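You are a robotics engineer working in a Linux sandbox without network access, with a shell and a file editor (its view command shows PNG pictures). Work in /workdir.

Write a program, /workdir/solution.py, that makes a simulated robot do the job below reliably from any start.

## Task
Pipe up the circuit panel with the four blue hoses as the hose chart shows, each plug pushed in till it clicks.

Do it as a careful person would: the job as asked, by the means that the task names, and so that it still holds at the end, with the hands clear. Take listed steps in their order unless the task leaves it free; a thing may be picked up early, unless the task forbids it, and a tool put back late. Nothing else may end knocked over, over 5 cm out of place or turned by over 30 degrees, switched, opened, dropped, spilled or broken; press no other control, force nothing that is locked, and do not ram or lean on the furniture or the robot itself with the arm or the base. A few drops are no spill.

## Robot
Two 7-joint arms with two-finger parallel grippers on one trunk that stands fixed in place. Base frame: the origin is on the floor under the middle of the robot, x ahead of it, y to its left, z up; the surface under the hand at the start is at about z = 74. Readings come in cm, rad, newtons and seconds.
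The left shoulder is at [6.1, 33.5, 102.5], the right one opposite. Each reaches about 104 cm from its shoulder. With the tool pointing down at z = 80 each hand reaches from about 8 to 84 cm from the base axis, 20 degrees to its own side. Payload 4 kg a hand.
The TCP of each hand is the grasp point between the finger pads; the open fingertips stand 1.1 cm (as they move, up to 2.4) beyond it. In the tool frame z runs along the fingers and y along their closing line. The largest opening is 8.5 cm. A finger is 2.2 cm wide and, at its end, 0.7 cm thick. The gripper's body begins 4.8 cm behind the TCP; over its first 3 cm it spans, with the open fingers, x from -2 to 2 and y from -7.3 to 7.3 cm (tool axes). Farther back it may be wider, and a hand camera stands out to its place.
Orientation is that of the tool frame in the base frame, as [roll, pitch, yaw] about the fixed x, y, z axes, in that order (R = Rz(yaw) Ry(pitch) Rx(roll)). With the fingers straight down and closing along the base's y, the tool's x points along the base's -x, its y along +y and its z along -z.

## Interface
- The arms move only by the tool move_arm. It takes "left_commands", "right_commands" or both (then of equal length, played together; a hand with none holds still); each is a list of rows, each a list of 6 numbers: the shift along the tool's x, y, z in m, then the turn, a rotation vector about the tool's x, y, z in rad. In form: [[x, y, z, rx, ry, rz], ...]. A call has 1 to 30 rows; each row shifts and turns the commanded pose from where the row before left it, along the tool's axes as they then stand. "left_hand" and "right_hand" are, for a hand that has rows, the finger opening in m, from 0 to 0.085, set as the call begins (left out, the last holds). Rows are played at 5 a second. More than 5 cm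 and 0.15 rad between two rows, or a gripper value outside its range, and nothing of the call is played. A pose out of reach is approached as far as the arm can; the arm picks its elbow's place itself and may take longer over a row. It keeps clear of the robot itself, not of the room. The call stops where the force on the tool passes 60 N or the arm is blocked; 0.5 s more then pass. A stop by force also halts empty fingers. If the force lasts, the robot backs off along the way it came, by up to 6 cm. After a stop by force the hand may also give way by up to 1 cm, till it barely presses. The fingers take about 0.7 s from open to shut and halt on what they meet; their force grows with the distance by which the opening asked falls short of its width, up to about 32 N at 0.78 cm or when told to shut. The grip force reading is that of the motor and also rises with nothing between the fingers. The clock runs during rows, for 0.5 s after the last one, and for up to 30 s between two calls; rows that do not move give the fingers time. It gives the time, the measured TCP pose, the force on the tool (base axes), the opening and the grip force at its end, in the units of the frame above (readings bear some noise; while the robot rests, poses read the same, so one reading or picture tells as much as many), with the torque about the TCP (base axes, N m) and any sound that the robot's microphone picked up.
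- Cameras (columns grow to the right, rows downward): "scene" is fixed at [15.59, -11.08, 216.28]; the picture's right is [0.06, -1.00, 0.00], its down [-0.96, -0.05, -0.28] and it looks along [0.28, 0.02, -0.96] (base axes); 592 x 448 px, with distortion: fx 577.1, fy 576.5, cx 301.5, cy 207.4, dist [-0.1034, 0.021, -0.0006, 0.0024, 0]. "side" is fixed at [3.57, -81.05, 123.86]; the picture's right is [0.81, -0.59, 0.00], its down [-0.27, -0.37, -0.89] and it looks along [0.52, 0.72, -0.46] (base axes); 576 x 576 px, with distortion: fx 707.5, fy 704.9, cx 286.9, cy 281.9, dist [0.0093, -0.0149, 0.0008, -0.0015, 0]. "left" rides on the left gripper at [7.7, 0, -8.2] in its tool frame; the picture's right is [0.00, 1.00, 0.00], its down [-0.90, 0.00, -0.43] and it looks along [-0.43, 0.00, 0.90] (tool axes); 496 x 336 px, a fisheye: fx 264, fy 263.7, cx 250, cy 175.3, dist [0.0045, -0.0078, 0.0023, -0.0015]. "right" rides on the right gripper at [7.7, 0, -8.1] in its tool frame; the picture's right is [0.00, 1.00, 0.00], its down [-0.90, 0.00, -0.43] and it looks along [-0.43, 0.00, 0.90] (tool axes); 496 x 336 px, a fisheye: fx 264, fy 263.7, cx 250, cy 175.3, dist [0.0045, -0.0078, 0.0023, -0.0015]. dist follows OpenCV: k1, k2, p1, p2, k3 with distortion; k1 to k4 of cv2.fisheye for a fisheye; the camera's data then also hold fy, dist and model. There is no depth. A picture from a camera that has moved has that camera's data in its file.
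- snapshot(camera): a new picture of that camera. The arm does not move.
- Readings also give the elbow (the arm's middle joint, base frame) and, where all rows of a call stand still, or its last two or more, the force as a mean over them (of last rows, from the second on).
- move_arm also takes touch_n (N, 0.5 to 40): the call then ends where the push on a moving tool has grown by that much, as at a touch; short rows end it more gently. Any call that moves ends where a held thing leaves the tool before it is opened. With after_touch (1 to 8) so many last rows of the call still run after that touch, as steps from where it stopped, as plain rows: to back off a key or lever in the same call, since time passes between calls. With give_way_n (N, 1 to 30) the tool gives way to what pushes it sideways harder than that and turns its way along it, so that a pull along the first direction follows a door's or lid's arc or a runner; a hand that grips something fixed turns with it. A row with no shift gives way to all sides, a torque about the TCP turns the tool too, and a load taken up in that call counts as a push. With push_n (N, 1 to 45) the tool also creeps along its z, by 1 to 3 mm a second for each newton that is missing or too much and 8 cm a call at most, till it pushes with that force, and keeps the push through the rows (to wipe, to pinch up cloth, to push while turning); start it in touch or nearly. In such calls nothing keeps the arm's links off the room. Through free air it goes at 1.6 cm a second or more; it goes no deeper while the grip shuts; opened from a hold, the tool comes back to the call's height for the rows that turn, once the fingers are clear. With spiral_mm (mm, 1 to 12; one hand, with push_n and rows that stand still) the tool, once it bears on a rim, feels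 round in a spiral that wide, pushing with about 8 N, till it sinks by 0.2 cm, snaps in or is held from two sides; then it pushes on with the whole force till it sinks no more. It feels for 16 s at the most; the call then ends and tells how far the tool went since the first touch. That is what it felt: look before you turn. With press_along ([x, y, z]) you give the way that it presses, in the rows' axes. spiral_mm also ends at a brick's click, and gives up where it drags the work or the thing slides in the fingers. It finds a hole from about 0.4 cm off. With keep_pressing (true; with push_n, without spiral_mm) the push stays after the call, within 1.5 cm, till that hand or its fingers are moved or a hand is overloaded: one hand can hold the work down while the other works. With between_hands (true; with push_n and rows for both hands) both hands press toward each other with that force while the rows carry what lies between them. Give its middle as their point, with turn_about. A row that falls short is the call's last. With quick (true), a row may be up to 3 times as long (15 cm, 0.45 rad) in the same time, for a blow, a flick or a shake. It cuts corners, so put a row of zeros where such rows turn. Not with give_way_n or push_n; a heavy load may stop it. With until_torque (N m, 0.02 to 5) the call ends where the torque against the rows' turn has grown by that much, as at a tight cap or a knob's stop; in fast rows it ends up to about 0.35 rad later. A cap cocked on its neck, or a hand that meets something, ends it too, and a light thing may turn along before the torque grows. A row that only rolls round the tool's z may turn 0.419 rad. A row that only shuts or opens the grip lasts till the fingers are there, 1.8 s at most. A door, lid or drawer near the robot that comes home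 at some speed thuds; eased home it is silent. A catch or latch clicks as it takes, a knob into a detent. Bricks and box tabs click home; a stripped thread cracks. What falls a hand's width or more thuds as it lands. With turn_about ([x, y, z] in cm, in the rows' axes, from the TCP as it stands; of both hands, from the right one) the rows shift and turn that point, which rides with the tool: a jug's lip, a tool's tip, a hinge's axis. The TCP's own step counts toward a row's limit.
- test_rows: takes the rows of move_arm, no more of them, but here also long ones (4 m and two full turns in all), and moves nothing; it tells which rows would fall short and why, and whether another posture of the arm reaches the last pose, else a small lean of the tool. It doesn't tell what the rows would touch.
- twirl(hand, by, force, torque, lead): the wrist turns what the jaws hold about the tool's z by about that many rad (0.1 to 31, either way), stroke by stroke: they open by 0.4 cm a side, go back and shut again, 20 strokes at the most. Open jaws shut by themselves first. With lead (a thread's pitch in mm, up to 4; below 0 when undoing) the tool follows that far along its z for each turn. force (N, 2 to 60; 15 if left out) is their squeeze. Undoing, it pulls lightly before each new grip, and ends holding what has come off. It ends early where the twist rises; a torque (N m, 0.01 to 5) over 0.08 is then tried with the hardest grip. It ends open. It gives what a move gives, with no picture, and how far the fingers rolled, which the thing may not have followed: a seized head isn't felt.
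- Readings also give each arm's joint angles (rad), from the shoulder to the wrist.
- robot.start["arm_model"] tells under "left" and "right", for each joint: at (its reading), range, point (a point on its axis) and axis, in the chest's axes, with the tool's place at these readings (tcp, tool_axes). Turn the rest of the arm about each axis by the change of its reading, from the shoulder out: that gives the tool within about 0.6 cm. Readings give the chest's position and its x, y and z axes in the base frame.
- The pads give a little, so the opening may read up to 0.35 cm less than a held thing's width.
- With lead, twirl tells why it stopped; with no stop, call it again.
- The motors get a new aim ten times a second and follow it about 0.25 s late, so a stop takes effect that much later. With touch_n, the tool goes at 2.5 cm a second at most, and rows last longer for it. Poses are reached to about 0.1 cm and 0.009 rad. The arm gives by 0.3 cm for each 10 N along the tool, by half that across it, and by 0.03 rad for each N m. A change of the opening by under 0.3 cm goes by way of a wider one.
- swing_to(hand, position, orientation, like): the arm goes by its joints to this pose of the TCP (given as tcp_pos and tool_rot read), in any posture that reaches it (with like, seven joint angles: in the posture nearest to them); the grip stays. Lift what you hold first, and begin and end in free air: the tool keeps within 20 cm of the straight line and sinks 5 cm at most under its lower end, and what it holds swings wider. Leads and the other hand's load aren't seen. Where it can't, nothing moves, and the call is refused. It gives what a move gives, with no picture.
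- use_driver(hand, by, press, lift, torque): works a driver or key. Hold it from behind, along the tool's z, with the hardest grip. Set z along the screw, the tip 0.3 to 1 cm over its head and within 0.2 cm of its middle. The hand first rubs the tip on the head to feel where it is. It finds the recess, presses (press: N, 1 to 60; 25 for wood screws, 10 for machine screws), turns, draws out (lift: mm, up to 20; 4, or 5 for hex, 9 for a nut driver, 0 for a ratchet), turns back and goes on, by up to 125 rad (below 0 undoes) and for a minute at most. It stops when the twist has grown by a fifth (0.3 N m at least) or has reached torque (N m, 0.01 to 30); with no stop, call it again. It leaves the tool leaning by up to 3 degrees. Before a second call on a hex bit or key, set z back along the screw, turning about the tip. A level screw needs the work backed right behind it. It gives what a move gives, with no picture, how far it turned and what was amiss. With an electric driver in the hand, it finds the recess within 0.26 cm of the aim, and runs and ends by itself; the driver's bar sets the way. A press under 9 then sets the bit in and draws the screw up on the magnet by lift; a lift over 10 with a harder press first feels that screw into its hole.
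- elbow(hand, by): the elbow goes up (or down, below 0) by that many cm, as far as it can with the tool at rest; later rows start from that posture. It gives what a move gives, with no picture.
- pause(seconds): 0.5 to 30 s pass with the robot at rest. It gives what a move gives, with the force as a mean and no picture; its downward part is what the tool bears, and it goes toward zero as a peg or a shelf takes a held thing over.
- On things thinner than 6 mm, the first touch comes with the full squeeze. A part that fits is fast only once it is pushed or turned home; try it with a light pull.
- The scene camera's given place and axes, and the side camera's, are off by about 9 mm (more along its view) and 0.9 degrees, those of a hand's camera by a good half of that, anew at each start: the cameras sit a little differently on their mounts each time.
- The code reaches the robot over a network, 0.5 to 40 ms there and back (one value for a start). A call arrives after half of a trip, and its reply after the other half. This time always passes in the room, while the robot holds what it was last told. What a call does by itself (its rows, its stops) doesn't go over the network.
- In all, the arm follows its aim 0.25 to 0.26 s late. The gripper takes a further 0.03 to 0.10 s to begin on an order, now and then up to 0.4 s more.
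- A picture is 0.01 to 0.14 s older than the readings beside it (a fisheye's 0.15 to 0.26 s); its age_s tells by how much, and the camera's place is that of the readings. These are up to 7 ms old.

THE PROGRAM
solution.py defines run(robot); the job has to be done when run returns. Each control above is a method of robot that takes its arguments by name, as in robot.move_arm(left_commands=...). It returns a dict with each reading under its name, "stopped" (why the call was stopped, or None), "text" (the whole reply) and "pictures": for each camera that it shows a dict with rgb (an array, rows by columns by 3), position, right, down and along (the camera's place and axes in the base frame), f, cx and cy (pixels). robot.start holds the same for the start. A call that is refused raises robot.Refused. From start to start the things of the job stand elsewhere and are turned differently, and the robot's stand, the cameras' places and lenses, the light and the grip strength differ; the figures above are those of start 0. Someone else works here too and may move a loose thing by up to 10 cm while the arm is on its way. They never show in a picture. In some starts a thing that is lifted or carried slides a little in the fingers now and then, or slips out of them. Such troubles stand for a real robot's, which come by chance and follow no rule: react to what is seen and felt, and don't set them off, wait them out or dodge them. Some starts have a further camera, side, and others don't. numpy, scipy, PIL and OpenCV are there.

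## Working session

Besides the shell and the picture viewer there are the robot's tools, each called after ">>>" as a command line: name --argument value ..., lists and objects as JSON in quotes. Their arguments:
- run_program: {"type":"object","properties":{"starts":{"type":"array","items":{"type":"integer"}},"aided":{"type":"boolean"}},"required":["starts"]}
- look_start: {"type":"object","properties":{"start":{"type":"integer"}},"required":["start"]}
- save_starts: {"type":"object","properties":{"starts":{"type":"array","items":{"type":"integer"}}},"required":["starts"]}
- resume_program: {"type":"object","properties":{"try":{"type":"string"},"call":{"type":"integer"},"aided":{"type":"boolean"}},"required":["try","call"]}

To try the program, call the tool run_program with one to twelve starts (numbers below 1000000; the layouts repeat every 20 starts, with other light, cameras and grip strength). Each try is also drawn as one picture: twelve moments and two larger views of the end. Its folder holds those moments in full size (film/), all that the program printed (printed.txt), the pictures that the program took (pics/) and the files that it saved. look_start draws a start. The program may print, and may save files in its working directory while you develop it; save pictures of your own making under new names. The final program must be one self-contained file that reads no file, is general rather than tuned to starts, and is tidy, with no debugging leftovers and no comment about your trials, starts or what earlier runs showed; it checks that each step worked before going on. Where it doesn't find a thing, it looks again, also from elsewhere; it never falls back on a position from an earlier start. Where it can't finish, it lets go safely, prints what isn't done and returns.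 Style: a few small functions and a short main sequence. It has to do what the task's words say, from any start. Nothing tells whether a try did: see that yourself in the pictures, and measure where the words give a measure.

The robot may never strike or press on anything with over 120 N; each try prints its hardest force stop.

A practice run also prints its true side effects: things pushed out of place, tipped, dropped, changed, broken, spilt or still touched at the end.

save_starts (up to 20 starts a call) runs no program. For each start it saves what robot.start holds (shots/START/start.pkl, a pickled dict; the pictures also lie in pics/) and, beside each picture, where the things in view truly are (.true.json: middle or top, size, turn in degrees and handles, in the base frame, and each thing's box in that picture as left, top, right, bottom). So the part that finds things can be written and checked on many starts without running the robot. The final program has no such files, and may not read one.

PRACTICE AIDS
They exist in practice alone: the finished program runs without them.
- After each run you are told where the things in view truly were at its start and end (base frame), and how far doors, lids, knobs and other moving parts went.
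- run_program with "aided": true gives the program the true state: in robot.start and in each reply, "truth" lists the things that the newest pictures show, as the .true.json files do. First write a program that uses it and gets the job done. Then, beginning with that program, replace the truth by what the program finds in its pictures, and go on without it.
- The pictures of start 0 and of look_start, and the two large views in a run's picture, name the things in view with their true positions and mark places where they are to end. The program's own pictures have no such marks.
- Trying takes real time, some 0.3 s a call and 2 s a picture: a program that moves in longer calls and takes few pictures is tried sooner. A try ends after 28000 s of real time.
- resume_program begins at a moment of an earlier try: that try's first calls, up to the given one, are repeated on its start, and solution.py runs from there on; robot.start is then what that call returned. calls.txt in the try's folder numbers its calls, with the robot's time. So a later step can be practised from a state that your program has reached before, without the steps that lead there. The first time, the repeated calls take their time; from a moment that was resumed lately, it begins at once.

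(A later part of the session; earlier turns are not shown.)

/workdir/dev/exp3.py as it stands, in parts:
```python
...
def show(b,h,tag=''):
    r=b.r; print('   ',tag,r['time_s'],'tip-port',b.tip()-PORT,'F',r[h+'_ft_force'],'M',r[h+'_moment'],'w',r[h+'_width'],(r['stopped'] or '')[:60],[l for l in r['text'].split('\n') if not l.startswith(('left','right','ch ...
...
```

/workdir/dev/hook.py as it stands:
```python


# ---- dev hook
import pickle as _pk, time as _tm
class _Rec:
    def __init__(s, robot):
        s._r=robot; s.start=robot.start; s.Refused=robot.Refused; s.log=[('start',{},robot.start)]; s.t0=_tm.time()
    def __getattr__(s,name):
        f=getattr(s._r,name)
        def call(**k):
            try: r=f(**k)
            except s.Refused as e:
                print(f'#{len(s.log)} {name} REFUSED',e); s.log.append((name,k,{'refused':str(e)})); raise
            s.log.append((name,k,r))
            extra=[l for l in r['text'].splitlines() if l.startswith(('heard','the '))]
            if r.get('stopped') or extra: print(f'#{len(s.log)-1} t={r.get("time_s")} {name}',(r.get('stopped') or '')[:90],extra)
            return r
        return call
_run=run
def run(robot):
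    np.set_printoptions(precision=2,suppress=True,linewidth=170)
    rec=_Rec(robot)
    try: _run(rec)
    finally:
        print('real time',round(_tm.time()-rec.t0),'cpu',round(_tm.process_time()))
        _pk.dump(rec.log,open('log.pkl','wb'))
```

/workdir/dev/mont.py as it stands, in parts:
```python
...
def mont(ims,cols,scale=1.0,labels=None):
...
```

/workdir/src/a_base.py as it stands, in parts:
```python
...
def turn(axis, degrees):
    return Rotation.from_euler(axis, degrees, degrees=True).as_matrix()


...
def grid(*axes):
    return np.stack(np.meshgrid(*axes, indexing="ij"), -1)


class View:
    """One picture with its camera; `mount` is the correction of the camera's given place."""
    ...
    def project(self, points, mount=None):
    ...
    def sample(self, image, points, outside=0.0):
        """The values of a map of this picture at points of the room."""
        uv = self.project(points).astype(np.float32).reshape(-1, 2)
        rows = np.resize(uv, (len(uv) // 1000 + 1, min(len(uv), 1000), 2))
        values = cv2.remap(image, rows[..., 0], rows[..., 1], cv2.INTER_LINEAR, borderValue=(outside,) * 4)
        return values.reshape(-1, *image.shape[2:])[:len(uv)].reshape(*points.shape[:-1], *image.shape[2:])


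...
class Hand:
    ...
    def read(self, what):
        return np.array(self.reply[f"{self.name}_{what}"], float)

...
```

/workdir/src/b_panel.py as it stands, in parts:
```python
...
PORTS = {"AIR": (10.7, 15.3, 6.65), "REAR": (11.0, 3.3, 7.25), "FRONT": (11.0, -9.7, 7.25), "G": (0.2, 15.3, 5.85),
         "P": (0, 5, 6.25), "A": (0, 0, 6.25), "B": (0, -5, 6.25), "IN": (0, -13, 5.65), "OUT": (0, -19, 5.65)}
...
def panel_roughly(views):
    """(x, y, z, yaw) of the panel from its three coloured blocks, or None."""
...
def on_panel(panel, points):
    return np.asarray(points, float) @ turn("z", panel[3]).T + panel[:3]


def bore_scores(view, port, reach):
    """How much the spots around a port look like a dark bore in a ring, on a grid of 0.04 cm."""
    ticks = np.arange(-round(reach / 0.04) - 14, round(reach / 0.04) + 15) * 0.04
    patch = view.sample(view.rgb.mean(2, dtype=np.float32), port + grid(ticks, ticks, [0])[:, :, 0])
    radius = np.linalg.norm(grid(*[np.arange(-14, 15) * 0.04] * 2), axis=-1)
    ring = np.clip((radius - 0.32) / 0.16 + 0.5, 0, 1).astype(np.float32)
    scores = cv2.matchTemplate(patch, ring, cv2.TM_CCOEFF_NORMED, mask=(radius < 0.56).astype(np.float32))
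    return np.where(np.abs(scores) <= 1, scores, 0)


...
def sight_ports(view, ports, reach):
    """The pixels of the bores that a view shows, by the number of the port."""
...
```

>>> run_program --starts '[1,9,10,15,16,19]' --aided true

```text
start 1: the program ran to its end; ended at 84 s after 48 calls; force stops 0; side effects: none; picture: runs/005_start1/film.png
truly, at the start (base frame, cm): air hose middle [54.1, 24.1, 74.4]; hose plug middle [44.8, 33.5, 74.7], turned -124.0 degrees; hose plug middle [42.0, 29.2, 74.7], turned -119.0 degrees; air hose middle [45.7, 28.4, 74.7]; hose plug middle [33.5, 26.3, 74.6], turned 95.0 degrees; hose plug middle [34.4, 21.8, 74.6], turned 120.0 degrees; air hose middle [41.5, -37.9, 74.3]; hose plug middle [30.3, -30.7, 74.6], turned -113.0 degrees; hose plug middle [28.8, -35.4, 74.6], turned -113.0 degrees; air hose middle [54.0, -41.9, 74.4]; hose plug middle [41.4, -46.2, 74.7], turned -66.0 degrees; hose plug middle [44.0, -50.3, 74.6], turned -59.0 degrees; hose chart middle [77.4, -16.8, 87.3], turned -106.0 degrees
truly, at the end (base frame, cm): air hose middle [54.1, 24.1, 74.4]; hose plug middle [44.8, 33.5, 74.7], turned -124.0 degrees; hose plug middle [42.0, 29.2, 74.7], turned -119.0 degrees; air hose middle [45.7, 28.4, 74.7]; hose plug middle [33.5, 26.3, 74.6], turned 95.0 degrees; hose plug middle [34.4, 21.8, 74.6], turned 120.0 degrees; air hose middle [41.5, -37.9, 74.3]; hose plug middle [30.3, -30.7, 74.6], turned -113.0 degrees; hose plug middle [28.8, -35.4, 74.6], turned -113.0 degrees; air hose middle [54.0, -41.9, 74.4]; hose plug middle [41.4, -46.2, 74.7], turned -66.0 degrees; hose plug middle [44.0, -50.3, 74.6], turned -59.0 degrees
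 qerr [-0. -0.  0.  0. -0. -0.  0.] perr [-0.01  0.   -0.01] [-0.01 -0.01 -0.01]
right 6 dq 0.67 dt 5.4 q [ 0.07  0.75  0.53  0.87 -0.32  1.7  -2.81] qerr [ 0.    0.    0.01 -0.   -0.01  0.    0.  ] perr [ 0.02  0.01 -0.  ] [ 0.01  0.02 -0.01]
left 12 dq 0.7 dt 5.6 q [ 0.51  0.89 -0.67  0.78  0.43  1.64  2.18] qerr [ 0.01 -0.01  0.03 -0.   -0.02 -0.    0.01] perr [ 0.04 -0.03  0.03] [ 0.02  0.   -0.02]
left 13 dq 1.39 dt 4.8 q [ 0.49  0.87 -0.7   1.1   0.54  1.34  0.8 ] qerr [ 0.01 -0.    0.02 -0.   -0.02 -0.    0.02] perr [ 0.   -0.03  0.05] [ 0.   -0.03  0.05]
left 13 dq 0.57 dt 2.2 q [ 0.51  0.61 -0.75  1.67  0.96  1.11  1.32] qerr [-0.02  0.   -0.02  0.    0.01  0.01 -0.01] perr [ 0.04 -0.01  0.07] [ 0.05 -0.02  0.02]
left 7 dq 1.41 dt 4.8 q [ 0.44  1.   -0.69  0.69  0.52  1.67  2.72] qerr [-0.    0.   -0.01 -0.    0.01  0.01 -0.  ] perr [-0.04 -0.04 -0.04] [-0.03 -0.03 -0.01]
left 10 dq 1.6 dt 5.4 q [ 0.81  0.49 -0.72  1.73  1.28  1.31  1.12] qerr [ 0.02 -0.01  0.04  0.   -0.01 -0.02  0.01] perr [-0.01  0.01 -0.02] [ 0.    0.01 -0.04]
left 12 dq 1.04 dt 3.7 q [-0.03  0.37 -0.63  1.5   0.22  1.34  1.3 ] qerr [-0. -0. -0.  0.  0. -0. -0.] perr [-0.01  0.01 -0.02] [-0.    0.01 -0.02]
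left 11 dq 1.3 dt 4.4 q [-0.1   0.34 -0.64  1.55  0.09  1.5   2.6 ] qerr [-0.    0.   -0.01  0.    0.    0.   -0.01] perr [-0.02 -0.05  0.01] [-0.01 -0.04 -0.01]
right 9 dq 5.17 dt 48.4 q [ 0.11  0.65 -0.71  1.27  0.35  1.43  2.35] qerr [-0.01  0.01 -0.03 -0.    0.02  0.01 -0.01] perr [ 0.01 -0.05 -0.03] [ 0.02 -0.05 -0.03]
right 13 dq 1.42 dt 4.8 q [ 0.14  0.67 -0.75  1.53  0.49  1.14  0.92] qerr [ 0.01 -0.    0.01 -0.   -0.01  0.    0.01] perr [ 0.02  0.01 -0.03] [ 0.02  0.01 -0.03]
right 14 dq 0.52 dt 2.2 q [ 0.06  0.39 -0.87  2.04  0.96  0.85  1.45] qerr [ 0.01 -0.01  0.01  0.   -0.   -0.01  0.  ] perr [-0.03  0.    0.01] [-0.02  0.    0.01]
right 7 dq 1.29 dt 4.5 q [ 0.07  0.98 -0.98  0.98  0.67  1.72  2.74] qerr [ 0.  0.  0. -0. -0. -0.  0.] perr [ 0.04  0.04 -0.01] [0.04 0.02 0.01]
right 12 dq 1.6 dt 5.4 q [ 0.46  0.12 -0.75  2.16  1.22  0.95  1.15] qerr [-0.02  0.   -0.02 -0.   -0.    0.01  0.  ] perr [ 0.03 -0.05  0.03] [ 0.02 -0.03  0.01]
right 14 dq 1.05 dt 3.8 q [-0.38  0.3  -0.58  1.58  0.17  1.31  1.7 ] qerr [ 0.03 -0.    0.04  0.   -0.01 -0.    0.02] perr [ 0.04 -0.   -0.03] [ 0.03 -0.   -0.04]
right 8 dq 0.99 dt 3.6 q [-0.8   0.5  -1.21  1.57  0.38  1.59  2.7 ] qerr [ 0. -0.  0.  0. -0.  0.  0.] perr [ 0.02 -0.02  0.  ] [ 0.01 -0.01  0.  ]
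real time 92 cpu 1

start 9: the program ran to its end; ended at 70 s after 48 calls; force stops 0; side effects: none; picture: runs/005_start9/film.png
truly, at the start (base frame, cm): air hose middle [49.2, 50.2, 74.3]; hose plug middle [37.0, 55.4, 74.6], turned -105.0 degrees; hose plug middle [36.7, 52.1, 74.7], turned -109.0 degrees; air hose middle [47.1, 46.6, 74.3]; hose plug middle [34.1, 45.6, 74.6], turned -74.0 degrees; hose plug middle [35.0, 41.6, 74.6], turned -79.0 degrees; air hose middle [53.3, -25.0, 74.3]; hose plug middle [43.4, -16.4, 74.6], turned -120.0 degrees; hose plug middle [41.0, -20.5, 74.6], turned -120.0 degrees; air hose middle [42.7, -13.5, 75.2]; hose plug middle [30.4, -17.9, 74.6], turned -56.0 degrees; hose plug middle [33.1, -21.9, 74.6], turned -56.0 degrees; hose chart middle [78.7, 6.2, 87.3], turned -92.0 degrees
truly, at the end (base frame, cm): air hose middle [49.2, 50.2, 74.3]; hose plug middle [37.0, 55.4, 74.6], turned -105.0 degrees; hose plug middle [36.7, 52.1, 74.7], turned -109.0 degrees; air hose middle [47.1, 46.6, 74.3]; hose plug middle [34.1, 45.6, 74.6], turned -74.0 degrees; hose plug middle [35.0, 41.6, 74.6], turned -79.0 degrees; air hose middle [53.3, -25.0, 74.3]; hose plug middle [43.4, -16.4, 74.6], turned -120.0 degrees; hose plug middle [41.0, -20.5, 74.6], turned -120.0 degrees; air hose middle [42.7, -13.5, 75.2]; hose plug middle [30.4, -17.9, 74.6], turned -56.0 degrees; hose plug middle [33.1, -21.9, 74.6], turned -56.0 degrees
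truly, parts that move: light switch rocker turns from -7 (shut) to 7 (open) degrees: 7 at the start, 7 to 7 on the way, 7 at the end
0.  0. -0. -0.  0.] perr [ 0.02  0.01 -0.06] [ 0.01  0.02 -0.01]
right 7 dq 0.31 dt 5.0 q [-0.09  0.8  -0.75  0.88  0.47  1.71  2.68] qerr [ 0.   -0.    0.01  0.   -0.   -0.    0.  ] perr [-0.03 -0.06 -0.02] [-0.04 -0.01 -0.05]
left 10 dq 0.64 dt 4.8 q [-0.03  0.68 -0.88  1.32  0.45  1.44  2.31] qerr [ 0. -0.  0.  0. -0. -0.  0.] perr [-0.04 -0.07  0.07] [ 0.   -0.03  0.05]
left 13 dq 1.32 dt 4.5 q [ 0.03  0.63 -0.77  1.6   0.48  1.1   1.  ] qerr [ 0.01 -0.01  0.02  0.   -0.01 -0.01  0.01] perr [ 0.01  0.   -0.02] [0.02 0.   0.01]
left 13 dq 0.65 dt 2.6 q [ 0.13  0.26 -0.61  2.12  0.81  0.68  1.65] qerr [-0.01  0.   -0.02 -0.    0.01  0.01 -0.01] perr [-0.01 -0.03 -0.03] [ 0.   -0.03 -0.03]
left 7 dq 1.25 dt 4.3 q [ 0.07  0.95 -0.76  0.98  0.51  1.77  2.89] qerr [-0.01  0.   -0.01  0.    0.01  0.   -0.  ] perr [ 0.    0.02 -0.05] [ 0.01  0.03 -0.01]
left 11 dq 1.67 dt 5.6 q [ 0.36  0.01 -0.71  2.26  1.2   0.81  1.21] qerr [-0.02  0.   -0.02 -0.   -0.    0.    0.  ] perr [-0.    0.04 -0.03] [0.02 0.02 0.  ]
left 13 dq 1.03 dt 3.8 q [-0.5   0.29 -0.59  1.59  0.17  1.31  1.81] qerr [ 0.03 -0.01  0.04 -0.   -0.01  0.    0.01] perr [ 0.01 -0.06  0.01] [-0.   -0.05 -0.01]
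left 7 dq 0.97 dt 3.6 q [-0.94  0.5  -1.25  1.59  0.41  1.6   2.79] qerr [ 0.   -0.    0.01 -0.   -0.    0.    0.  ] perr [0.03 0.02 0.03] [0.03 0.02 0.02]
right 11 dq 0.66 dt 34.3 q [ 0.57  0.95 -0.7   0.66  0.48  1.7   2.16] qerr [ 0.01 -0.    0.03 -0.   -0.02 -0.    0.01] perr [-0.03  0.06 -0.  ] [-0.01  0.02  0.05]
right 13 dq 1.39 dt 4.7 q [ 0.59  0.95 -0.69  0.94  0.55  1.41  0.78] qerr [ 0.   -0.01  0.02  0.   -0.03 -0.01  0.02] perr [ 0.03 -0.04 -0.03] [ 0.03 -0.03 -0.02]
right 14 dq 0.6 dt 2.3 q [ 0.61  0.67 -0.71  1.54  0.95  1.17  1.33] qerr [-0.   -0.   -0.   -0.   -0.    0.    0.01] perr [0.01 0.02 0.02] [0.01 0.03 0.01]
right 7 dq 1.33 dt 4.6 q [ 0.52  1.   -0.67  0.65  0.57  1.57  2.67] qerr [-0.   -0.    0.    0.01 -0.   -0.01 -0.  ] perr [ 0.01 -0.06 -0.02] [-0.   -0.05  0.01]
right 12 dq 1.5 dt 5.1 q [ 0.96  0.54 -0.57  1.6   1.23  1.3   1.17] qerr [ 0.01 -0.    0.01  0.   -0.01 -0.01  0.  ] perr [-0.02  0.    0.  ] [-0.01 -0.01  0.  ]
right 12 dq 1.01 dt 3.7 q [ 0.14  0.42 -0.54  1.42  0.21  1.36  1.23] qerr [ 0.01 -0.01  0.02  0.   -0.01 -0.    0.  ] perr [-0.   -0.06  0.04] [-0.01 -0.04  0.03]
right 10 dq 1.26 dt 4.3 q [ 0.02  0.4  -0.63  1.47  0.11  1.51  2.5 ] qerr [-0.02  0.01 -0.03  0.    0.01  0.   -0.02] perr [-0.03 -0.01 -0.03] [-0.03 -0.01 -0.02]
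real time 87 cpu 1

start 10: the program ran to its end; ended at 86 s after 48 calls; force stops 0; side effects: none; picture: runs/005_start10/film.png
truly, at the start (base frame, cm): air hose middle [44.2, 50.2, 74.3]; hose plug middle [31.2, 48.7, 74.6], turned -73.0 degrees; hose plug middle [32.6, 44.1, 74.6], turned -73.0 degrees; air hose middle [39.3, 32.1, 74.3]; hose plug middle [26.6, 35.1, 74.6], turned -96.0 degrees; hose plug middle [26.1, 30.3, 74.6], turned -96.0 degrees; air hose middle [37.4, -18.0, 74.3]; hose plug middle [24.0, -18.9, 74.6], turned -57.0 degrees; hose plug middle [26.6, -22.9, 74.6], turned -57.0 degrees; air hose middle [41.8, -43.8, 74.3]; hose plug middle [32.3, -34.7, 74.6], turned -123.0 degrees; hose plug middle [29.7, -38.7, 74.6], turned -123.0 degrees; hose chart middle [67.9, -2.3, 87.3], turned -104.0 degrees; light switch rocker middle [88.5, 47.0, 114.3], turned to 7.0 degrees (shut -7.0, open 7.0)
truly, at the end (base frame, cm): air hose middle [44.2, 50.2, 74.3]; hose plug middle [31.2, 48.7, 74.6], turned -73.0 degrees; hose plug middle [32.6, 44.1, 74.6], turned -73.0 degrees; air hose middle [39.3, 32.1, 74.3]; hose plug middle [26.6, 35.1, 74.6], turned -96.0 degrees; hose plug middle [26.1, 30.3, 74.6], turned -96.0 degrees; air hose middle [37.4, -18.0, 74.3]; hose plug middle [24.0, -18.9, 74.6], turned -57.0 degrees; hose plug middle [26.6, -22.9, 74.6], turned -57.0 degrees; air hose middle [41.8, -43.8, 74.3]; hose plug middle [32.3, -34.7, 74.6], turned -123.0 degrees; hose plug middle [29.7, -38.7, 74.6], turned -123.0 degrees; hose chart middle [67.9, -2.3, 87.3], turned -104.0 degrees
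truly, parts that move: light switch rocker turns from -7 (shut) to 7 (open) degrees: 7 at the start, 7 to 7 on the way, 7 at the end
0.    0.  ] perr [-0.   -0.02  0.02] [-0.   -0.03 -0.  ]
right 5 dq 0.52 dt 5.3 q [-0.11  0.77 -0.58  0.92  0.31  1.77  2.79] qerr [-0.01  0.01 -0.03 -0.    0.02  0.01 -0.01] perr [-0.01 -0.01  0.05] [ 0.01 -0.04 -0.04]
left 10 dq 5.04 dt 18.0 q [ 0.13  0.6  -0.73  1.36  0.33  1.38  2.29] qerr [-0. -0. -0.  0.  0. -0. -0.] perr [-0.05 -0.02 -0.02] [-0.05 -0.02 -0.04]
left 12 dq 1.4 dt 4.7 q [ 0.13  0.62 -0.77  1.63  0.47  1.09  0.89] qerr [ 0.02 -0.01  0.04 -0.   -0.03 -0.01  0.02] perr [-0.03  0.01  0.  ] [-0.03  0.01 -0.01]
left 15 dq 0.49 dt 2.1 q [ 0.11  0.32 -0.87  2.11  0.92  0.84  1.39] qerr [ 0.01 -0.01  0.01  0.   -0.   -0.01  0.  ] perr [-0.01 -0.04  0.06] [-0.02 -0.03  0.02]
left 7 dq 1.43 dt 4.8 q [ 0.13  0.89 -0.71  1.09  0.43  1.7   2.82] qerr [-0.    0.   -0.01 -0.    0.    0.   -0.01] perr [0.01 0.01 0.02] [0.01 0.01 0.01]
left 11 dq 1.71 dt 5.7 q [ 0.55  0.1  -0.78  2.19  1.17  1.03  1.1 ] qerr [ 0.    0.    0.   -0.01 -0.01  0.    0.01] perr [ 0.02 -0.03  0.01] [ 0.03 -0.02  0.  ]
left 13 dq 1.04 dt 3.8 q [-0.49  0.2  -0.65  1.71  0.12  1.28  1.74] qerr [ 0.05 -0.01  0.07  0.01 -0.01 -0.    0.02] perr [-0.01  0.   -0.02] [ 0.01 -0.04 -0.04]
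left 8 dq 0.98 dt 3.6 q [-1.    0.4  -1.34  1.72  0.31  1.53  2.74] qerr [ 0.   -0.01  0.01  0.   -0.   -0.    0.  ] perr [ 0.02 -0.04 -0.05] [ 0.02 -0.04 -0.05]
right 12 dq 0.63 dt 47.8 q [ 0.49  0.78 -0.62  0.99  0.35  1.53  2.15] qerr [ 0.01 -0.    0.01 -0.   -0.01  0.    0.01] perr [-0.01 -0.01 -0.02] [-0.   -0.01 -0.01]
right 13 dq 1.44 dt 4.8 q [ 0.51  0.82 -0.71  1.21  0.52  1.28  0.72] qerr [ 0.02 -0.    0.03 -0.01 -0.03  0.    0.02] perr [0.02 0.04 0.01] [0.   0.02 0.  ]
right 12 dq 0.52 dt 2.3 q [ 0.56  0.58 -0.76  1.73  0.94  1.11  1.25] qerr [ 0.   -0.    0.01  0.   -0.01 -0.01  0.01] perr [-0.01 -0.06  0.05] [-0.01 -0.06  0.04]
right 6 dq 1.43 dt 4.9 q [ 0.48  1.04 -0.68  0.65  0.47  1.78  2.69] qerr [ 0.   -0.    0.01  0.   -0.01 -0.    0.  ] perr [ 0.01 -0.02 -0.04] [ 0.   -0.01 -0.  ]
right 10 dq 1.67 dt 6.3 q [ 0.75  0.54 -0.94  1.76  1.32  1.47  1.02] qerr [ 0.02 -0.01  0.03  0.   -0.01 -0.02  0.01] perr [-0.01  0.05 -0.13] [-0.01  0.01  0.  ]
right 13 dq 1.05 dt 3.9 q [-0.1   0.35 -0.76  1.56  0.25  1.33  1.23] qerr [ 0.   -0.    0.    0.   -0.   -0.01 -0.  ] perr [-0.03 -0.   -0.02] [-0.02 -0.04  0.  ]
right 12 dq 1.36 dt 4.7 q [-0.12  0.3  -0.66  1.6   0.08  1.48  2.59] qerr [-0.01  0.   -0.02 -0.    0.01  0.   -0.01] perr [ 0.   -0.04  0.  ] [ 0.   -0.05 -0.03]
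real time 98 cpu 1

start 15: the program ran to its end; ended at 73 s after 48 calls; force stops 0; side effects: none; picture: runs/005_start15/film.png
truly, at the start (base frame, cm): air hose middle [46.1, 45.7, 74.3]; hose plug middle [34.2, 40.1, 74.6], turned -54.0 degrees; hose plug middle [37.0, 36.2, 74.6], turned -54.0 degrees; air hose middle [49.5, 27.2, 74.3]; hose plug middle [36.7, 30.0, 74.6], turned -92.0 degrees; hose plug middle [36.5, 25.2, 74.6], turned -92.0 degrees; air hose middle [51.2, -28.7, 74.9]; hose plug middle [38.1, -28.4, 74.6], turned -79.0 degrees; hose plug middle [39.1, -33.1, 74.6], turned -79.0 degrees; air hose middle [45.6, -34.9, 74.3]; hose plug middle [33.5, -40.0, 74.6], turned -57.0 degrees; hose plug middle [36.1, -44.0, 74.6], turned -57.0 degrees; hose chart middle [78.1, -2.5, 87.3], turned -83.0 degrees
truly, at the end (base frame, cm): air hose middle [46.1, 45.7, 74.3]; hose plug middle [34.2, 40.1, 74.6], turned -54.0 degrees; hose plug middle [37.0, 36.2, 74.6], turned -54.0 degrees; air hose middle [49.5, 27.2, 74.3]; hose plug middle [36.7, 30.0, 74.6], turned -92.0 degrees; hose plug middle [36.5, 25.2, 74.6], turned -92.0 degrees; air hose middle [51.2, -28.7, 74.9]; hose plug middle [38.1, -28.4, 74.6], turned -79.0 degrees; hose plug middle [39.1, -33.1, 74.6], turned -79.0 degrees; air hose middle [45.6, -34.9, 74.3]; hose plug middle [33.5, -40.0, 74.6], turned -57.0 degrees; hose plug middle [36.1, -44.0, 74.6], turned -57.0 degrees
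rr [-0.03 -0.01 -0.01] [-0.03  0.01 -0.02]
right 9 dq 0.47 dt 5.1 q [-0.44  0.8  -1.    0.97  0.66  1.62  2.81] qerr [ 0.   -0.    0.02  0.   -0.02 -0.01  0.01] perr [-0.05 -0.05 -0.03] [-0.06 -0.03  0.02]
left 11 dq 0.66 dt 5.3 q [ 0.38  0.81 -0.7   0.96  0.41  1.56  2.21] qerr [ 0.01 -0.01  0.03  0.   -0.02 -0.    0.01] perr [-0.08 -0.03 -0.02] [-0.04  0.01  0.01]
left 13 dq 1.38 dt 4.7 q [ 0.36  0.8  -0.72  1.26  0.52  1.26  0.84] qerr [ 0.01 -0.    0.02 -0.   -0.02 -0.    0.02] perr [ 0.06 -0.02  0.01] [ 0.06 -0.02  0.  ]
left 12 dq 0.55 dt 2.2 q [ 0.37  0.53 -0.79  1.81  0.96  1.03  1.35] qerr [ 0.01 -0.    0.01 -0.   -0.   -0.   -0.  ] perr [ 0.02 -0.    0.02] [ 0.02 -0.02 -0.01]
left 5 dq 1.44 dt 4.9 q [ 0.35  1.02 -0.68  0.71  0.49  1.77  2.79] qerr [-0.    0.   -0.01  0.    0.01  0.   -0.01] perr [-0.04  0.   -0.  ] [-0.04  0.   -0.  ]
left 10 dq 1.71 dt 5.7 q [ 0.56  0.45 -0.95  1.89  1.33  1.31  1.07] qerr [ 0.03 -0.01  0.04 -0.01 -0.02 -0.01  0.01] perr [-0.02 -0.02  0.  ] [-0.01 -0.03 -0.03]
left 13 dq 1.0 dt 3.7 q [-0.33  0.4  -0.88  1.54  0.31  1.35  1.33] qerr [ 0.01 -0.    0.01 -0.   -0.   -0.    0.01] perr [ 0.05  0.   -0.01] [ 0.03 -0.02 -0.01]
left 9 dq 1.31 dt 4.5 q [-0.39  0.36 -0.86  1.58  0.18  1.51  2.65] qerr [-0.01 -0.   -0.    0.   -0.   -0.    0.  ] perr [0.03 0.03 0.05] [0.04 0.03 0.03]
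right 9 dq 0.68 dt 36.0 q [ 0.24  0.72 -0.69  1.13  0.37  1.48  2.29] qerr [ 0.   -0.   -0.    0.    0.   -0.   -0.01] perr [-0.08  0.05 -0.03] [-0.05  0.   -0.02]
right 12 dq 1.42 dt 4.9 q [ 0.27  0.74 -0.73  1.39  0.51  1.2   0.86] qerr [ 0.02 -0.01  0.03 -0.   -0.02 -0.01  0.02] perr [ 0.    0.03 -0.01] [-0.01  0.03 -0.02]
right 14 dq 0.53 dt 2.3 q [ 0.24  0.47 -0.81  1.91  0.96  0.95  1.39] qerr [ 0.   -0.01  0.01  0.   -0.01 -0.01  0.01] perr [-0.02 -0.03  0.08] [-0.   -0.02  0.06]
right 7 dq 1.42 dt 4.9 q [ 0.28  0.98 -0.69  0.81  0.48  1.73  2.82] qerr [-0.   -0.01 -0.    0.01  0.   -0.01 -0.01] perr [-0.02  0.02  0.01] [-0.03  0.02 -0.  ]
right 11 dq 1.68 dt 5.6 q [ 0.71  0.24 -0.59  2.03  1.22  1.05  1.13] qerr [-0.02  0.   -0.03  0.    0.01  0.   -0.01] perr [-0.04 -0.03 -0.05] [-0.01 -0.02 -0.06]
right 13 dq 1.04 dt 3.7 q [-0.22  0.33 -0.56  1.54  0.18  1.32  1.56] qerr [ 0.01  0.    0.01 -0.   -0.    0.    0.  ] perr [-0.    0.03  0.  ] [-0.    0.05  0.  ]
right 9 dq 1.21 dt 4.2 q [-0.46  0.37 -0.81  1.55  0.2   1.53  2.77] qerr [-0.01  0.   -0.01  0.    0.   -0.   -0.  ] perr [-0.01  0.03  0.  ] [0.   0.03 0.02]
real time 86 cpu 1

start 16: the program ran to its end; ended at 73 s after 48 calls; force stops 0; side effects: none; picture: runs/005_start16/film.png
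truly, at the start (base frame, cm): air hose middle [55.0, 35.4, 74.3]; hose plug middle [41.9, 37.2, 74.6], turned -87.0 degrees; hose plug middle [42.2, 32.4, 74.6], turned -87.0 degrees; air hose middle [44.8, 26.3, 74.3]; hose plug middle [32.0, 29.1, 74.6], turned -91.0 degrees; hose plug middle [31.9, 24.3, 74.6], turned -91.0 degrees; air hose middle [42.3, -20.5, 76.1]; hose plug middle [30.1, -23.7, 74.6], turned -62.0 degrees; hose plug middle [32.4, -27.9, 74.6], turned -62.0 degrees; air hose middle [53.2, -38.2, 74.3]; hose plug middle [40.6, -41.8, 74.6], turned -64.0 degrees; hose plug middle [42.7, -46.1, 74.6], turned -64.0 degrees; hose chart middle [79.5, -11.8, 87.3], turned -97.0 degrees
truly, at the end (base frame, cm): air hose middle [55.0, 35.4, 74.3]; hose plug middle [41.9, 37.2, 74.6], turned -87.0 degrees; hose plug middle [42.2, 32.4, 74.6], turned -87.0 degrees; air hose middle [44.8, 26.3, 74.3]; hose plug middle [32.0, 29.1, 74.6], turned -91.0 degrees; hose plug middle [31.9, 24.3, 74.6], turned -91.0 degrees; air hose middle [42.3, -20.5, 76.1]; hose plug middle [30.1, -23.7, 74.6], turned -62.0 degrees; hose plug middle [32.4, -27.9, 74.6], turned -62.0 degrees; air hose middle [53.2, -38.2, 74.3]; hose plug middle [40.6, -41.8, 74.6], turned -64.0 degrees; hose plug middle [42.7, -46.1, 74.6], turned -64.0 degrees
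 0.03  0.05 -0.08] [ 0.01  0.   -0.05]
right 7 dq 0.69 dt 5.5 q [-0.33  0.82 -0.87  0.89  0.56  1.73  2.83] qerr [-0.   -0.    0.01  0.   -0.01 -0.01  0.01] perr [ 0.    0.02 -0.04] [-0.02  0.04 -0.01]
left 10 dq 0.74 dt 6.1 q [ 0.34  0.76 -0.67  1.06  0.38  1.51  2.23] qerr [-0.    0.   -0.01  0.    0.    0.   -0.  ] perr [-0.08 -0.02 -0.02] [-0.06  0.01  0.01]
left 12 dq 1.39 dt 4.8 q [ 0.32  0.76 -0.73  1.35  0.51  1.22  0.84] qerr [ 0.02 -0.01  0.03 -0.   -0.03 -0.01  0.02] perr [-0.05  0.02  0.01] [-0.04  0.02  0.  ]
left 13 dq 0.53 dt 2.2 q [ 0.33  0.49 -0.8   1.88  0.95  0.99  1.34] qerr [-0.01  0.   -0.01  0.    0.    0.01 -0.  ] perr [-0.08  0.03  0.04] [-0.04  0.02  0.04]
left 7 dq 1.44 dt 4.9 q [ 0.3   0.97 -0.7   0.84  0.47  1.71  2.78] qerr [-0.    0.01 -0.02  0.    0.02  0.01 -0.01] perr [-0.07 -0.03 -0.04] [-0.07 -0.03 -0.01]
left 11 dq 1.68 dt 5.6 q [ 0.65  0.33 -0.77  1.96  1.25  1.19  1.08] qerr [ 0.03 -0.01  0.04  0.   -0.01 -0.01  0.  ] perr [-0.03 -0.02  0.04] [-0.01 -0.01  0.03]
left 14 dq 1.1 dt 3.9 q [-0.14  0.28 -0.5   1.59  0.14  1.3   1.54] qerr [-0.02  0.   -0.03 -0.    0.01  0.   -0.01] perr [-0.    0.02  0.01] [-0.02  0.    0.  ]
left 9 dq 1.22 dt 4.2 q [-0.39  0.3  -0.76  1.63  0.13  1.5   2.75] qerr [-0.01 -0.   -0.01  0.   -0.   -0.    0.  ] perr [-0.02  0.03  0.05] [-0.01  0.03  0.04]
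right 9 dq 0.67 dt 36.4 q [ 0.22  0.78 -0.86  1.12  0.49  1.52  2.17] qerr [ 0.01 -0.01  0.03 -0.   -0.02 -0.01  0.01] perr [0.01 0.03 0.01] [ 0.04  0.01 -0.01]
right 13 dq 1.35 dt 4.6 q [ 0.32  0.75 -0.73  1.36  0.51  1.21  0.83] qerr [ 0.01 -0.01  0.02  0.   -0.02 -0.01  0.01] perr [ 0.02  0.03 -0.02] [0.03 0.02 0.01]
right 13 dq 0.52 dt 2.2 q [ 0.31  0.49 -0.81  1.89  0.96  0.98  1.35] qerr [ 0.01 -0.    0.01 -0.   -0.01 -0.01  0.01] perr [ 0.05 -0.02  0.03] [-0.02 -0.03 -0.  ]
right 7 dq 1.43 dt 4.9 q [ 0.31  0.98 -0.69  0.8   0.48  1.73  2.78] qerr [-0.01  0.   -0.02  0.    0.02  0.   -0.01] perr [-0.02 -0.02  0.01] [-0.03 -0.01  0.01]
right 11 dq 1.66 dt 5.6 q [ 0.79  0.27 -0.58  1.98  1.21  1.1   1.11] qerr [ 0.   -0.    0.   -0.   -0.    0.    0.01] perr [-0.02 -0.01  0.02] [ 0.   -0.01  0.  ]
right 13 dq 1.03 dt 3.8 q [-0.18  0.32 -0.57  1.56  0.18  1.32  1.51] qerr [ 0.01 -0.    0.02  0.   -0.01 -0.    0.01] perr [ 0.02 -0.08  0.03] [ 0.01 -0.06  0.03]
right 10 dq 1.21 dt 4.3 q [-0.42  0.35 -0.81  1.58  0.17  1.52  2.73] qerr [-0.01  0.   -0.01  0.    0.   -0.   -0.  ] perr [-0.03 -0.02  0.  ] [-0.04 -0.02  0.01]
real time 84 cpu 1

start 19: the program crashed; ended at 23 s after 18 calls; force stops 0; side effects: none; picture: runs/005_start19/film.png
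truly, at the start (base frame, cm): air hose middle [55.0, 44.8, 74.3]; hose plug middle [43.7, 51.7, 74.6], turned -111.0 degrees; hose plug middle [42.0, 47.2, 74.6], turned -111.0 degrees; air hose middle [45.4, 41.2, 74.3]; hose plug middle [32.1, 43.6, 74.6], turned -69.0 degrees; hose plug middle [33.8, 39.1, 74.6], turned -69.0 degrees; air hose middle [47.5, -23.6, 74.3]; hose plug middle [36.7, -16.1, 74.6], turned -114.0 degrees; hose plug middle [34.7, -20.5, 74.6], turned -115.0 degrees; air hose middle [40.2, -19.8, 74.4]; hose plug middle [30.2, -12.1, 74.6], turned -114.0 degrees; hose plug middle [27.1, -16.0, 74.6], turned -113.0 degrees; hose chart middle [69.8, 1.8, 87.3], turned -100.0 degrees
truly, at the end (base frame, cm): air hose middle [55.0, 44.8, 74.3]; hose plug middle [43.7, 51.7, 74.6], turned -111.0 degrees; hose plug middle [42.0, 47.2, 74.6], turned -111.0 degrees; air hose middle [45.4, 41.2, 74.3]; hose plug middle [32.1, 43.6, 74.6], turned -69.0 degrees; hose plug middle [33.8, 39.1, 74.6], turned -69.0 degrees; air hose middle [47.5, -23.6, 74.3]; hose plug middle [36.7, -16.1, 74.6], turned -114.0 degrees; hose plug middle [34.7, -20.5, 74.6], turned -115.0 degrees; air hose middle [40.2, -19.8, 74.4]; hose plug middle [30.2, -12.1, 74.6], turned -114.0 degrees; hose plug middle [27.1, -16.0, 74.6], turned -113.0 degrees; hose chart middle [69.8, 1.8, 87.3], turned -100.0 degrees
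[37. 13. 74.  0.]
left 7 dq 0.63 dt 2.5 q [-0.66  0.91 -1.17  0.96  0.77  1.91  2.92] qerr [ 0.   -0.01  0.03 -0.   -0.02 -0.01  0.02] perr [-0.01  0.02 -0.03] [-0.01  0.   -0.01]
right 6 dq 0.8 dt 6.0 q [-0.08  0.75 -0.69  0.99  0.34  1.74  2.66] qerr [-0.  0. -0.  0.  0. -0. -0.] perr [-0.01 -0.01 -0.04] [-0.01  0.02 -0.01]
left 11 dq 0.66 dt 6.1 q [-0.09  0.59 -0.92  1.48  0.41  1.37  2.28] qerr [ 0.01  0.    0.   -0.    0.    0.    0.  ] perr [-0.03 -0.04 -0.  ] [ 0.01  0.   -0.01]
left 13 dq 1.32 dt 4.5 q [-0.    0.55 -0.8   1.75  0.45  1.03  0.96] qerr [ 0.01 -0.01  0.02  0.   -0.02 -0.01  0.02] perr [-0.02 -0.02 -0.03] [-0.01 -0.02 -0.03]
left 14 dq 0.64 dt 2.7 q [ 0.14  0.16 -0.63  2.23  0.77  0.65  1.62] qerr [-0.02  0.   -0.02 -0.    0.01  0.01 -0.01] perr [-0.02 -0.03  0.03] [ 0.   -0.02  0.02]
left 8 dq 1.14 dt 4.0 q [-0.05  0.91 -0.94  1.21  0.57  1.71  2.75] qerr [ 0.   -0.01  0.02  0.   -0.01 -0.01  0.01] perr [-0.02 -0.03 -0.03] [-0.03 -0.03 -0.01]
real time 29 cpu 1
Traceback (most recent call last):
  File "solution.py", line 307, in run
    try: _run(rec)
         ~~~~^^^^^
  File "solution.py", line 283, in run
    aim(h,on_panel(panel,cam),yaw,lean); h.look()
    ~~~^^^^^^^^^^^^^^^^^^^^^^^^^^^^^^^^
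  File "solution.py", line 266, in aim
    q=Q[cost.argmin()]; t=hand.reply['time_s']
        ~~~~~~~~~~~^^
ValueError: attempt to get argmin of an empty sequence
```

```bash
cd /workdir; ls -la --time-style=full-iso runs/005*/log.pkl runs/005*/film.png runs/005*/solution.py | awk '{print $7,$9}'; cat > dev/t6.py <<'EOF'
import pickle,time,sys
exec(open('/workdir/src/a_base.py').read()); exec(open('/workdir/src/b_panel.py').read())
np.set_printoptions(precision=2,suppress=True,linewidth=170)
def load(run):
    log=pickle.load(open(f'/workdir/runs/{run}/log.pkl','rb')); return log
out={}
for s in (1,9,10,15,16):
    log=load(f'005_start{s}'); st=log[0][2]
    panel=panel_roughly([View(st['pictures'][c]) for c in ('scene','left','right')])
    mounts={'left':np.zeros(6),'right':np.zeros(6)}
    V=[(k['camera'],View(r['pictures'][k['camera']],mounts[k['camera']])) for n,k,r in log if n=='snapshot']
    X=on_panel(panel,list(PORTS.values()))
    for reach in (2.0,0.6):
        t=time.time()
        obs=[(h,v,sight_ports(v,X,reach)) for h,v in V]
        print(s,[len(o[2]) for o in obs],round(time.time()-t,2))
        def f(x):
            r=[x[:12]*np.tile([1/5]*3+[10]*3,2)*0.3]
            for h,v,o in obs:
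                if o: r.append((v.project(x[12:].reshape(-1,3)[list(o)],x[:6] if h=='left' else x[6:12])-np.array(list(o.values()))).ravel())
            return np.concatenate(r)
        o=least_squares(f,np.r_[mounts['left'],mounts['right'],X.ravel()],loss='soft_l1',f_scale=0.3)
        mounts['left'][:]=o.x[:6]; mounts['right'][:]=o.x[6:12]; X=o.x[12:].reshape(-1,3)
        print('  rms',o.fun.std().round(3),abs(o.fun).max().round(2),o.x[:3],np.degrees(o.x[3:6]),o.x[6:9],np.degrees(o.x[9:12]))
    yaw=np.degrees(np.arctan2(-(X[4]-X[8])[0],(X[4]-X[8])[1])); L=(X-np.r_[X[5,:2],74])@turn('z',yaw)
    print('  A',X[5],yaw.round(2),'\n',(L-np.array(list(PORTS.values()))).T)
    out[s]=(np.r_[X[5,:2],74,yaw],mounts,X)
pickle.dump(out,open('/workdir/v/cal5.pkl','wb'))
EOF
python3 dev/t6.py
```

```text
00:00:00.000000000 runs/005_start1/film.png
00:49:10.141428764 runs/005_start1/log.pkl
00:47:37.762683591 runs/005_start1/solution.py
00:00:00.000000000 runs/005_start10/film.png
00:48:42.465427441 runs/005_start10/log.pkl
00:47:03.680988735 runs/005_start10/solution.py
00:00:00.000000000 runs/005_start15/film.png
00:48:27.465426724 runs/005_start15/log.pkl
00:47:00.450222521 runs/005_start15/solution.py
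00:00:00.000000000 runs/005_start16/film.png
00:49:01.353428344 runs/005_start16/log.pkl
00:47:36.593360838 runs/005_start16/solution.py
00:00:00.000000000 runs/005_start19/film.png
00:47:29.753423965 runs/005_start19/log.pkl
00:46:59.945431329 runs/005_start19/solution.py
00:00:00.000000000 runs/005_start9/film.png
00:48:31.653426924 runs/005_start9/log.pkl
00:47:04.003215495 runs/005_start9/solution.py
1 [3, 3, 4, 3, 3, 4, 2, 2, 3, 3, 3, 4, 3, 1, 2, 3] 1.47
  rms 0.149 0.51 [ 0.46  0.21 -0.28] [ 0.39  0.3  -0.08] [-0.34  0.02  0.8 ] [-0.31  0.08 -0.44]
1 [6, 4, 8, 6, 8, 7, 3, 3, 7, 8, 6, 8, 8, 3, 2, 8] 1.16
  rms 0.2 0.95 [ 0.44  0.22 -0.29] [ 0.37  0.34 -0.07] [-0.35  0.    0.86] [-0.33  0.12 -0.41]
  A [42.11 -6.84 80.23] 0.02 
 [[ 0.    0.01  0.04  0.    0.    0.    0.   -0.    0.  ]
 [-0.   -0.01 -0.04  0.    0.    0.   -0.   -0.   -0.01]
 [-0.02 -0.03 -0.02 -0.02 -0.02 -0.02 -0.01 -0.   -0.  ]]
9 [2, 3, 5, 3, 3, 4, 2, 2, 5, 5, 6, 8, 5, 3, 3, 4] 1.46
  rms 2.591 21.58 [-0.3   0.57 -0.74] [-0.18 -0.09 -0.27] [0.39 0.   0.67] [-0.12 -0.31  0.54]
9 [7, 2, 9, 8, 9, 8, 3, 2, 9, 7, 8, 9, 6, 3, 3, 6] 1.07
  rms 0.16 0.48 [-0.24  0.62 -0.76] [-0.06 -0.2  -0.38] [ 0.39 -0.01  0.69] [-0.09 -0.31  0.55]
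  A [42.13 13.21 80.23] 0.04 
 [[-0.    0.    0.   -0.01  0.    0.   -0.   -0.    0.  ]
 [-0.   -0.    0.   -0.    0.01  0.    0.    0.01  0.  ]
 [ 0.   -0.01 -0.01 -0.01 -0.03 -0.02 -0.02 -0.01 -0.01]]
10 [3, 2, 5, 4, 5, 5, 2, 2, 5, 3, 3, 3, 3, 2, 2, 2] 1.39
  rms 0.159 0.66 [0.18 0.06 0.57] [-0.03 -0.12  0.2 ] [ 0.33 -0.66 -1.11] [-0.03  0.2  -0.05]
10 [4, 3, 7, 5, 7, 7, 2, 2, 8, 7, 6, 7, 6, 2, 2, 6] 1.08
  rms 0.221 0.85 [0.21 0.06 0.58] [-0.   -0.13  0.18] [ 0.41 -0.66 -1.16] [-0.05 -0.    0.07]
  A [37.11  8.26 80.21] 0.04 
 [[ 0.01 -0.   -0.04  0.23  0.    0.   -0.    0.    0.  ]
 [-0.01 -0.    0.    0.06  0.    0.    0.01  0.01 -0.  ]
 [-0.02 -0.03 -0.03  3.47 -0.05 -0.04 -0.03 -0.04 -0.04]]
15 [3, 1, 4, 4, 5, 4, 2, 2, 4, 3, 3, 3, 3, 1, 2, 3] 1.48
  rms 0.185 0.52 [0.48 0.12 0.47] [ 0.08 -0.27 -0.  ] [ 0.49 -0.3  -0.9 ] [-0.21 -0.37 -0.59]
15 [4, 3, 7, 6, 6, 8, 3, 2, 6, 7, 6, 7, 8, 3, 3, 7] 1.13
  rms 0.256 1.02 [0.48 0.12 0.44] [ 0.02 -0.2   0.01] [ 0.48 -0.34 -0.81] [-0.27 -0.3  -0.56]
  A [42.12 -1.78 80.28] 0.02 
 [[-0.   -0.01 -0.01 -0.02  0.    0.   -0.    0.    0.  ]
 [-0.01 -0.01 -0.01  0.01 -0.    0.    0.01 -0.01  0.  ]
 [ 0.01  0.03  0.02 -0.03  0.03  0.03  0.05  0.04  0.02]]
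16 [3, 3, 3, 3, 3, 3, 1, 1, 3, 3, 5, 3, 3, 0, 3, 3] 1.42
  rms 0.247 1.24 [-0.3   0.54 -0.33] [ 0.51  0.13 -0.87] [ 0.28 -0.23  0.1 ] [-0.94 -0.14 -0.11]
16 [4, 4, 6, 6, 6, 5, 2, 2, 5, 6, 6, 6, 5, 2, 3, 5] 1.13
  rms 0.279 1.36 [-0.29  0.52 -0.33] [ 0.47  0.12 -0.83] [ 0.29 -0.24  0.1 ] [-0.94 -0.15 -0.12]
  A [42.12 -1.8  80.27] -0.07 
 [[ 0.   -1.54  0.01 -0.04 -0.01  0.    0.01  0.17 -0.01]
 [ 0.04  1.35  0.01  0.01  0.    0.    0.   -0.1  -0.17]
 [ 0.01  3.2   0.01  0.02  0.02  0.02  0.01  2.67 -1.07]]
```

```bash
cd /workdir
python3 - <<'EOF'
s=open('/workdir/src/b_panel.py').read()
i=s.index('def bore_scores')
s=s[:i]+'''def sight_bore(view, port, reach):
    """The pixel of the dark bore in its bright ring within reach of a port's place, or None."""
    ticks = np.arange(-round(reach / 0.04) - 14, round(reach / 0.04) + 15) * 0.04
    patch = view.sample(view.rgb.mean(2, dtype=np.float32), port + grid(ticks, ticks, [0])[:, :, 0])
    radius = np.linalg.norm(grid(*[np.arange(-14, 15) * 0.04] * 2), axis=-1)
    ring = np.clip((radius - 0.32) / 0.25 + 0.5, 0, 1).astype(np.float32)
    scores = cv2.matchTemplate(patch, ring, cv2.TM_CCOEFF_NORMED, mask=(radius < 0.56).astype(np.float32))
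    scores = np.where(np.abs(scores) <= 1, scores, 0)
    i, j = np.unravel_index(scores[2:-2, 2:-2].argmax(), (len(scores) - 4,) * 2)
    near = scores[i:i + 5, j:j + 5]
    if near[2, 2] < max(0.85, near.max()):
        return None
    spot = np.average(grid(np.arange(i, i + 5), np.arange(j, j + 5)), (0, 1), np.maximum(near - near.max() + 0.04, 0))
    return view.project(port + np.r_[(spot - len(scores) // 2) * 0.04, 0])


def fit_panel(panel, views, mounts):
    """Fits the panel's place and the cameras' mounts (in place) to the bores that the views show.

    Returns the panel and, for each mount, the number of bores that agree with it."""
    owner = [next(k for k, mount in enumerate(mounts) if view.mount is mount) for view in views]
    for reach, scale in ((1.8, 2.0), (0.6, 0.5), (0.3, 0.3)):
        sights = [(k, view, i, sight_bore(view, port, reach)) for k, view in zip(owner, views)
                  for i, port in enumerate(on_panel(panel, list(PORTS.values())))]
        sights = [sight for sight in sights if sight[3] is not None]

        def misfit(x):
            ports, trial = on_panel(x[:4], list(PORTS.values())), x[4:].reshape(-1, 6)
            return np.concatenate([(trial * [0.1, 0.1, 0.1, 6, 6, 6]).ravel()]
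                                  + [view.project(ports[i], trial[k]) - uv for k, view, i, uv in sights])

        fit = least_squares(misfit, np.concatenate([panel, *mounts]), loss="cauchy", f_scale=scale, x_scale="jac")
        panel = fit.x[:4]
        for mount, value in zip(mounts, fit.x[4:].reshape(-1, 6)):
            mount[:] = value
    good = np.abs(fit.fun[6 * len(mounts):]).reshape(-1, 2).max(1) < 0.7
    return panel, np.bincount([sight[0] for sight, ok in zip(sights, good) if ok], minlength=len(mounts))
'''
open('/workdir/src/b_panel.py','w').write(s)
EOF
cat > dev/t6.py <<'EOF'
import pickle,time,sys
sys.path.insert(0,'/workdir/dev'); from mont import mont
exec(open('/workdir/src/a_base.py').read()); exec(open('/workdir/src/b_panel.py').read())
np.set_printoptions(precision=2,suppress=True,linewidth=170)
out={};ims=[]
for s in (1,9,10,15,16):
    log=pickle.load(open(f'/workdir/runs/005_start{s}/log.pkl','rb')); st=log[0][2]
    panel0=panel_roughly([View(st['pictures'][c]) for c in ('scene','left','right')])
    for sub in ([2,3,4,6,9,10,11,13],list(range(16))):
        mounts={'left':np.zeros(6),'right':np.zeros(6)}
        V=[View(r['pictures'][k['camera']],mounts[k['camera']]) for n,k,r in log if n=='snapshot']
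        t=time.time(); panel,n=fit_panel(panel0,[V[i] for i in sub],list(mounts.values()))
        print(s,panel,n,[np.r_[m[:3],np.degrees(m[3:])] for m in mounts.values()],round(time.time()-t,1))
    out[s]=(panel,mounts)
    if s in (1,9,16): ims+=[V[i].rgb[:,:,::-1] for i in ((0,7,8,6) if s!=16 else (1,14,15,13))]
pickle.dump(out,open('/workdir/v/cal5.pkl','wb'))
cv2.imwrite('/workdir/v/m.png',mont(ims,4,0.95))
EOF
python3 dev/t6.py
```

```text
1 [42.11 -6.83 73.99 -0.05] [28 26] [array([ 0.4 ,  0.21, -0.29,  0.35,  0.4 ,  0.03]), array([-0.37,  0.01,  0.88, -0.29,  0.16, -0.32])] 1.5
1 [42.1  -6.84 73.98  0.03] [53 48] [array([ 0.44,  0.21, -0.3 ,  0.37,  0.35, -0.07]), array([-0.34, -0.02,  0.86, -0.35,  0.12, -0.42])] 3.1
9 [42.13 13.23 74.01  0.01] [29 27] [array([-0.27,  0.64, -0.75, -0.06, -0.15, -0.31]), array([ 0.39, -0.  ,  0.67, -0.1 , -0.31,  0.6 ])] 1.6
9 [42.13 13.21 73.99  0.04] [56 47] [array([-0.23,  0.63, -0.75, -0.04, -0.21, -0.38]), array([ 0.4 , -0.01,  0.69, -0.09, -0.33,  0.54])] 3.0
10 [37.09  8.26 74.    0.12] [23 27] [array([ 0.21,  0.08,  0.55,  0.02, -0.07,  0.08]), array([ 0.36, -0.64, -1.21, -0.01,  0.12,  0.03])] 1.7
10 [37.13  8.24 73.96  0.02] [51 42] [array([ 0.19,  0.07,  0.6 , -0.  , -0.13,  0.16]), array([ 0.38, -0.67, -1.15, -0.09,  0.01,  0.09])] 3.7
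15 [42.13 -1.74 74.02 -0.13] [20 28] [array([ 0.51,  0.16,  0.48,  0.07, -0.24,  0.15]), array([ 0.45, -0.38, -0.83, -0.36, -0.23, -0.39])] 1.6
15 [42.14 -1.78 74.03  0.  ] [42 51] [array([ 0.5 ,  0.16,  0.44,  0.01, -0.22,  0.01]), array([ 0.48, -0.33, -0.81, -0.29, -0.3 , -0.55])] 3.1
16 [42.15 -1.83 74.02  0.1 ] [21 29] [array([-0.37,  0.56, -0.34,  0.42,  0.21, -0.89]), array([ 0.25, -0.2 ,  0.12, -0.92, -0.06, -0.22])] 1.6
16 [42.13 -1.83 74.03  0.01] [45 54] [array([-0.31,  0.58, -0.33,  0.52,  0.1 , -0.82]), array([ 0.27, -0.19,  0.11, -0.9 , -0.15, -0.15])] 3.1
```

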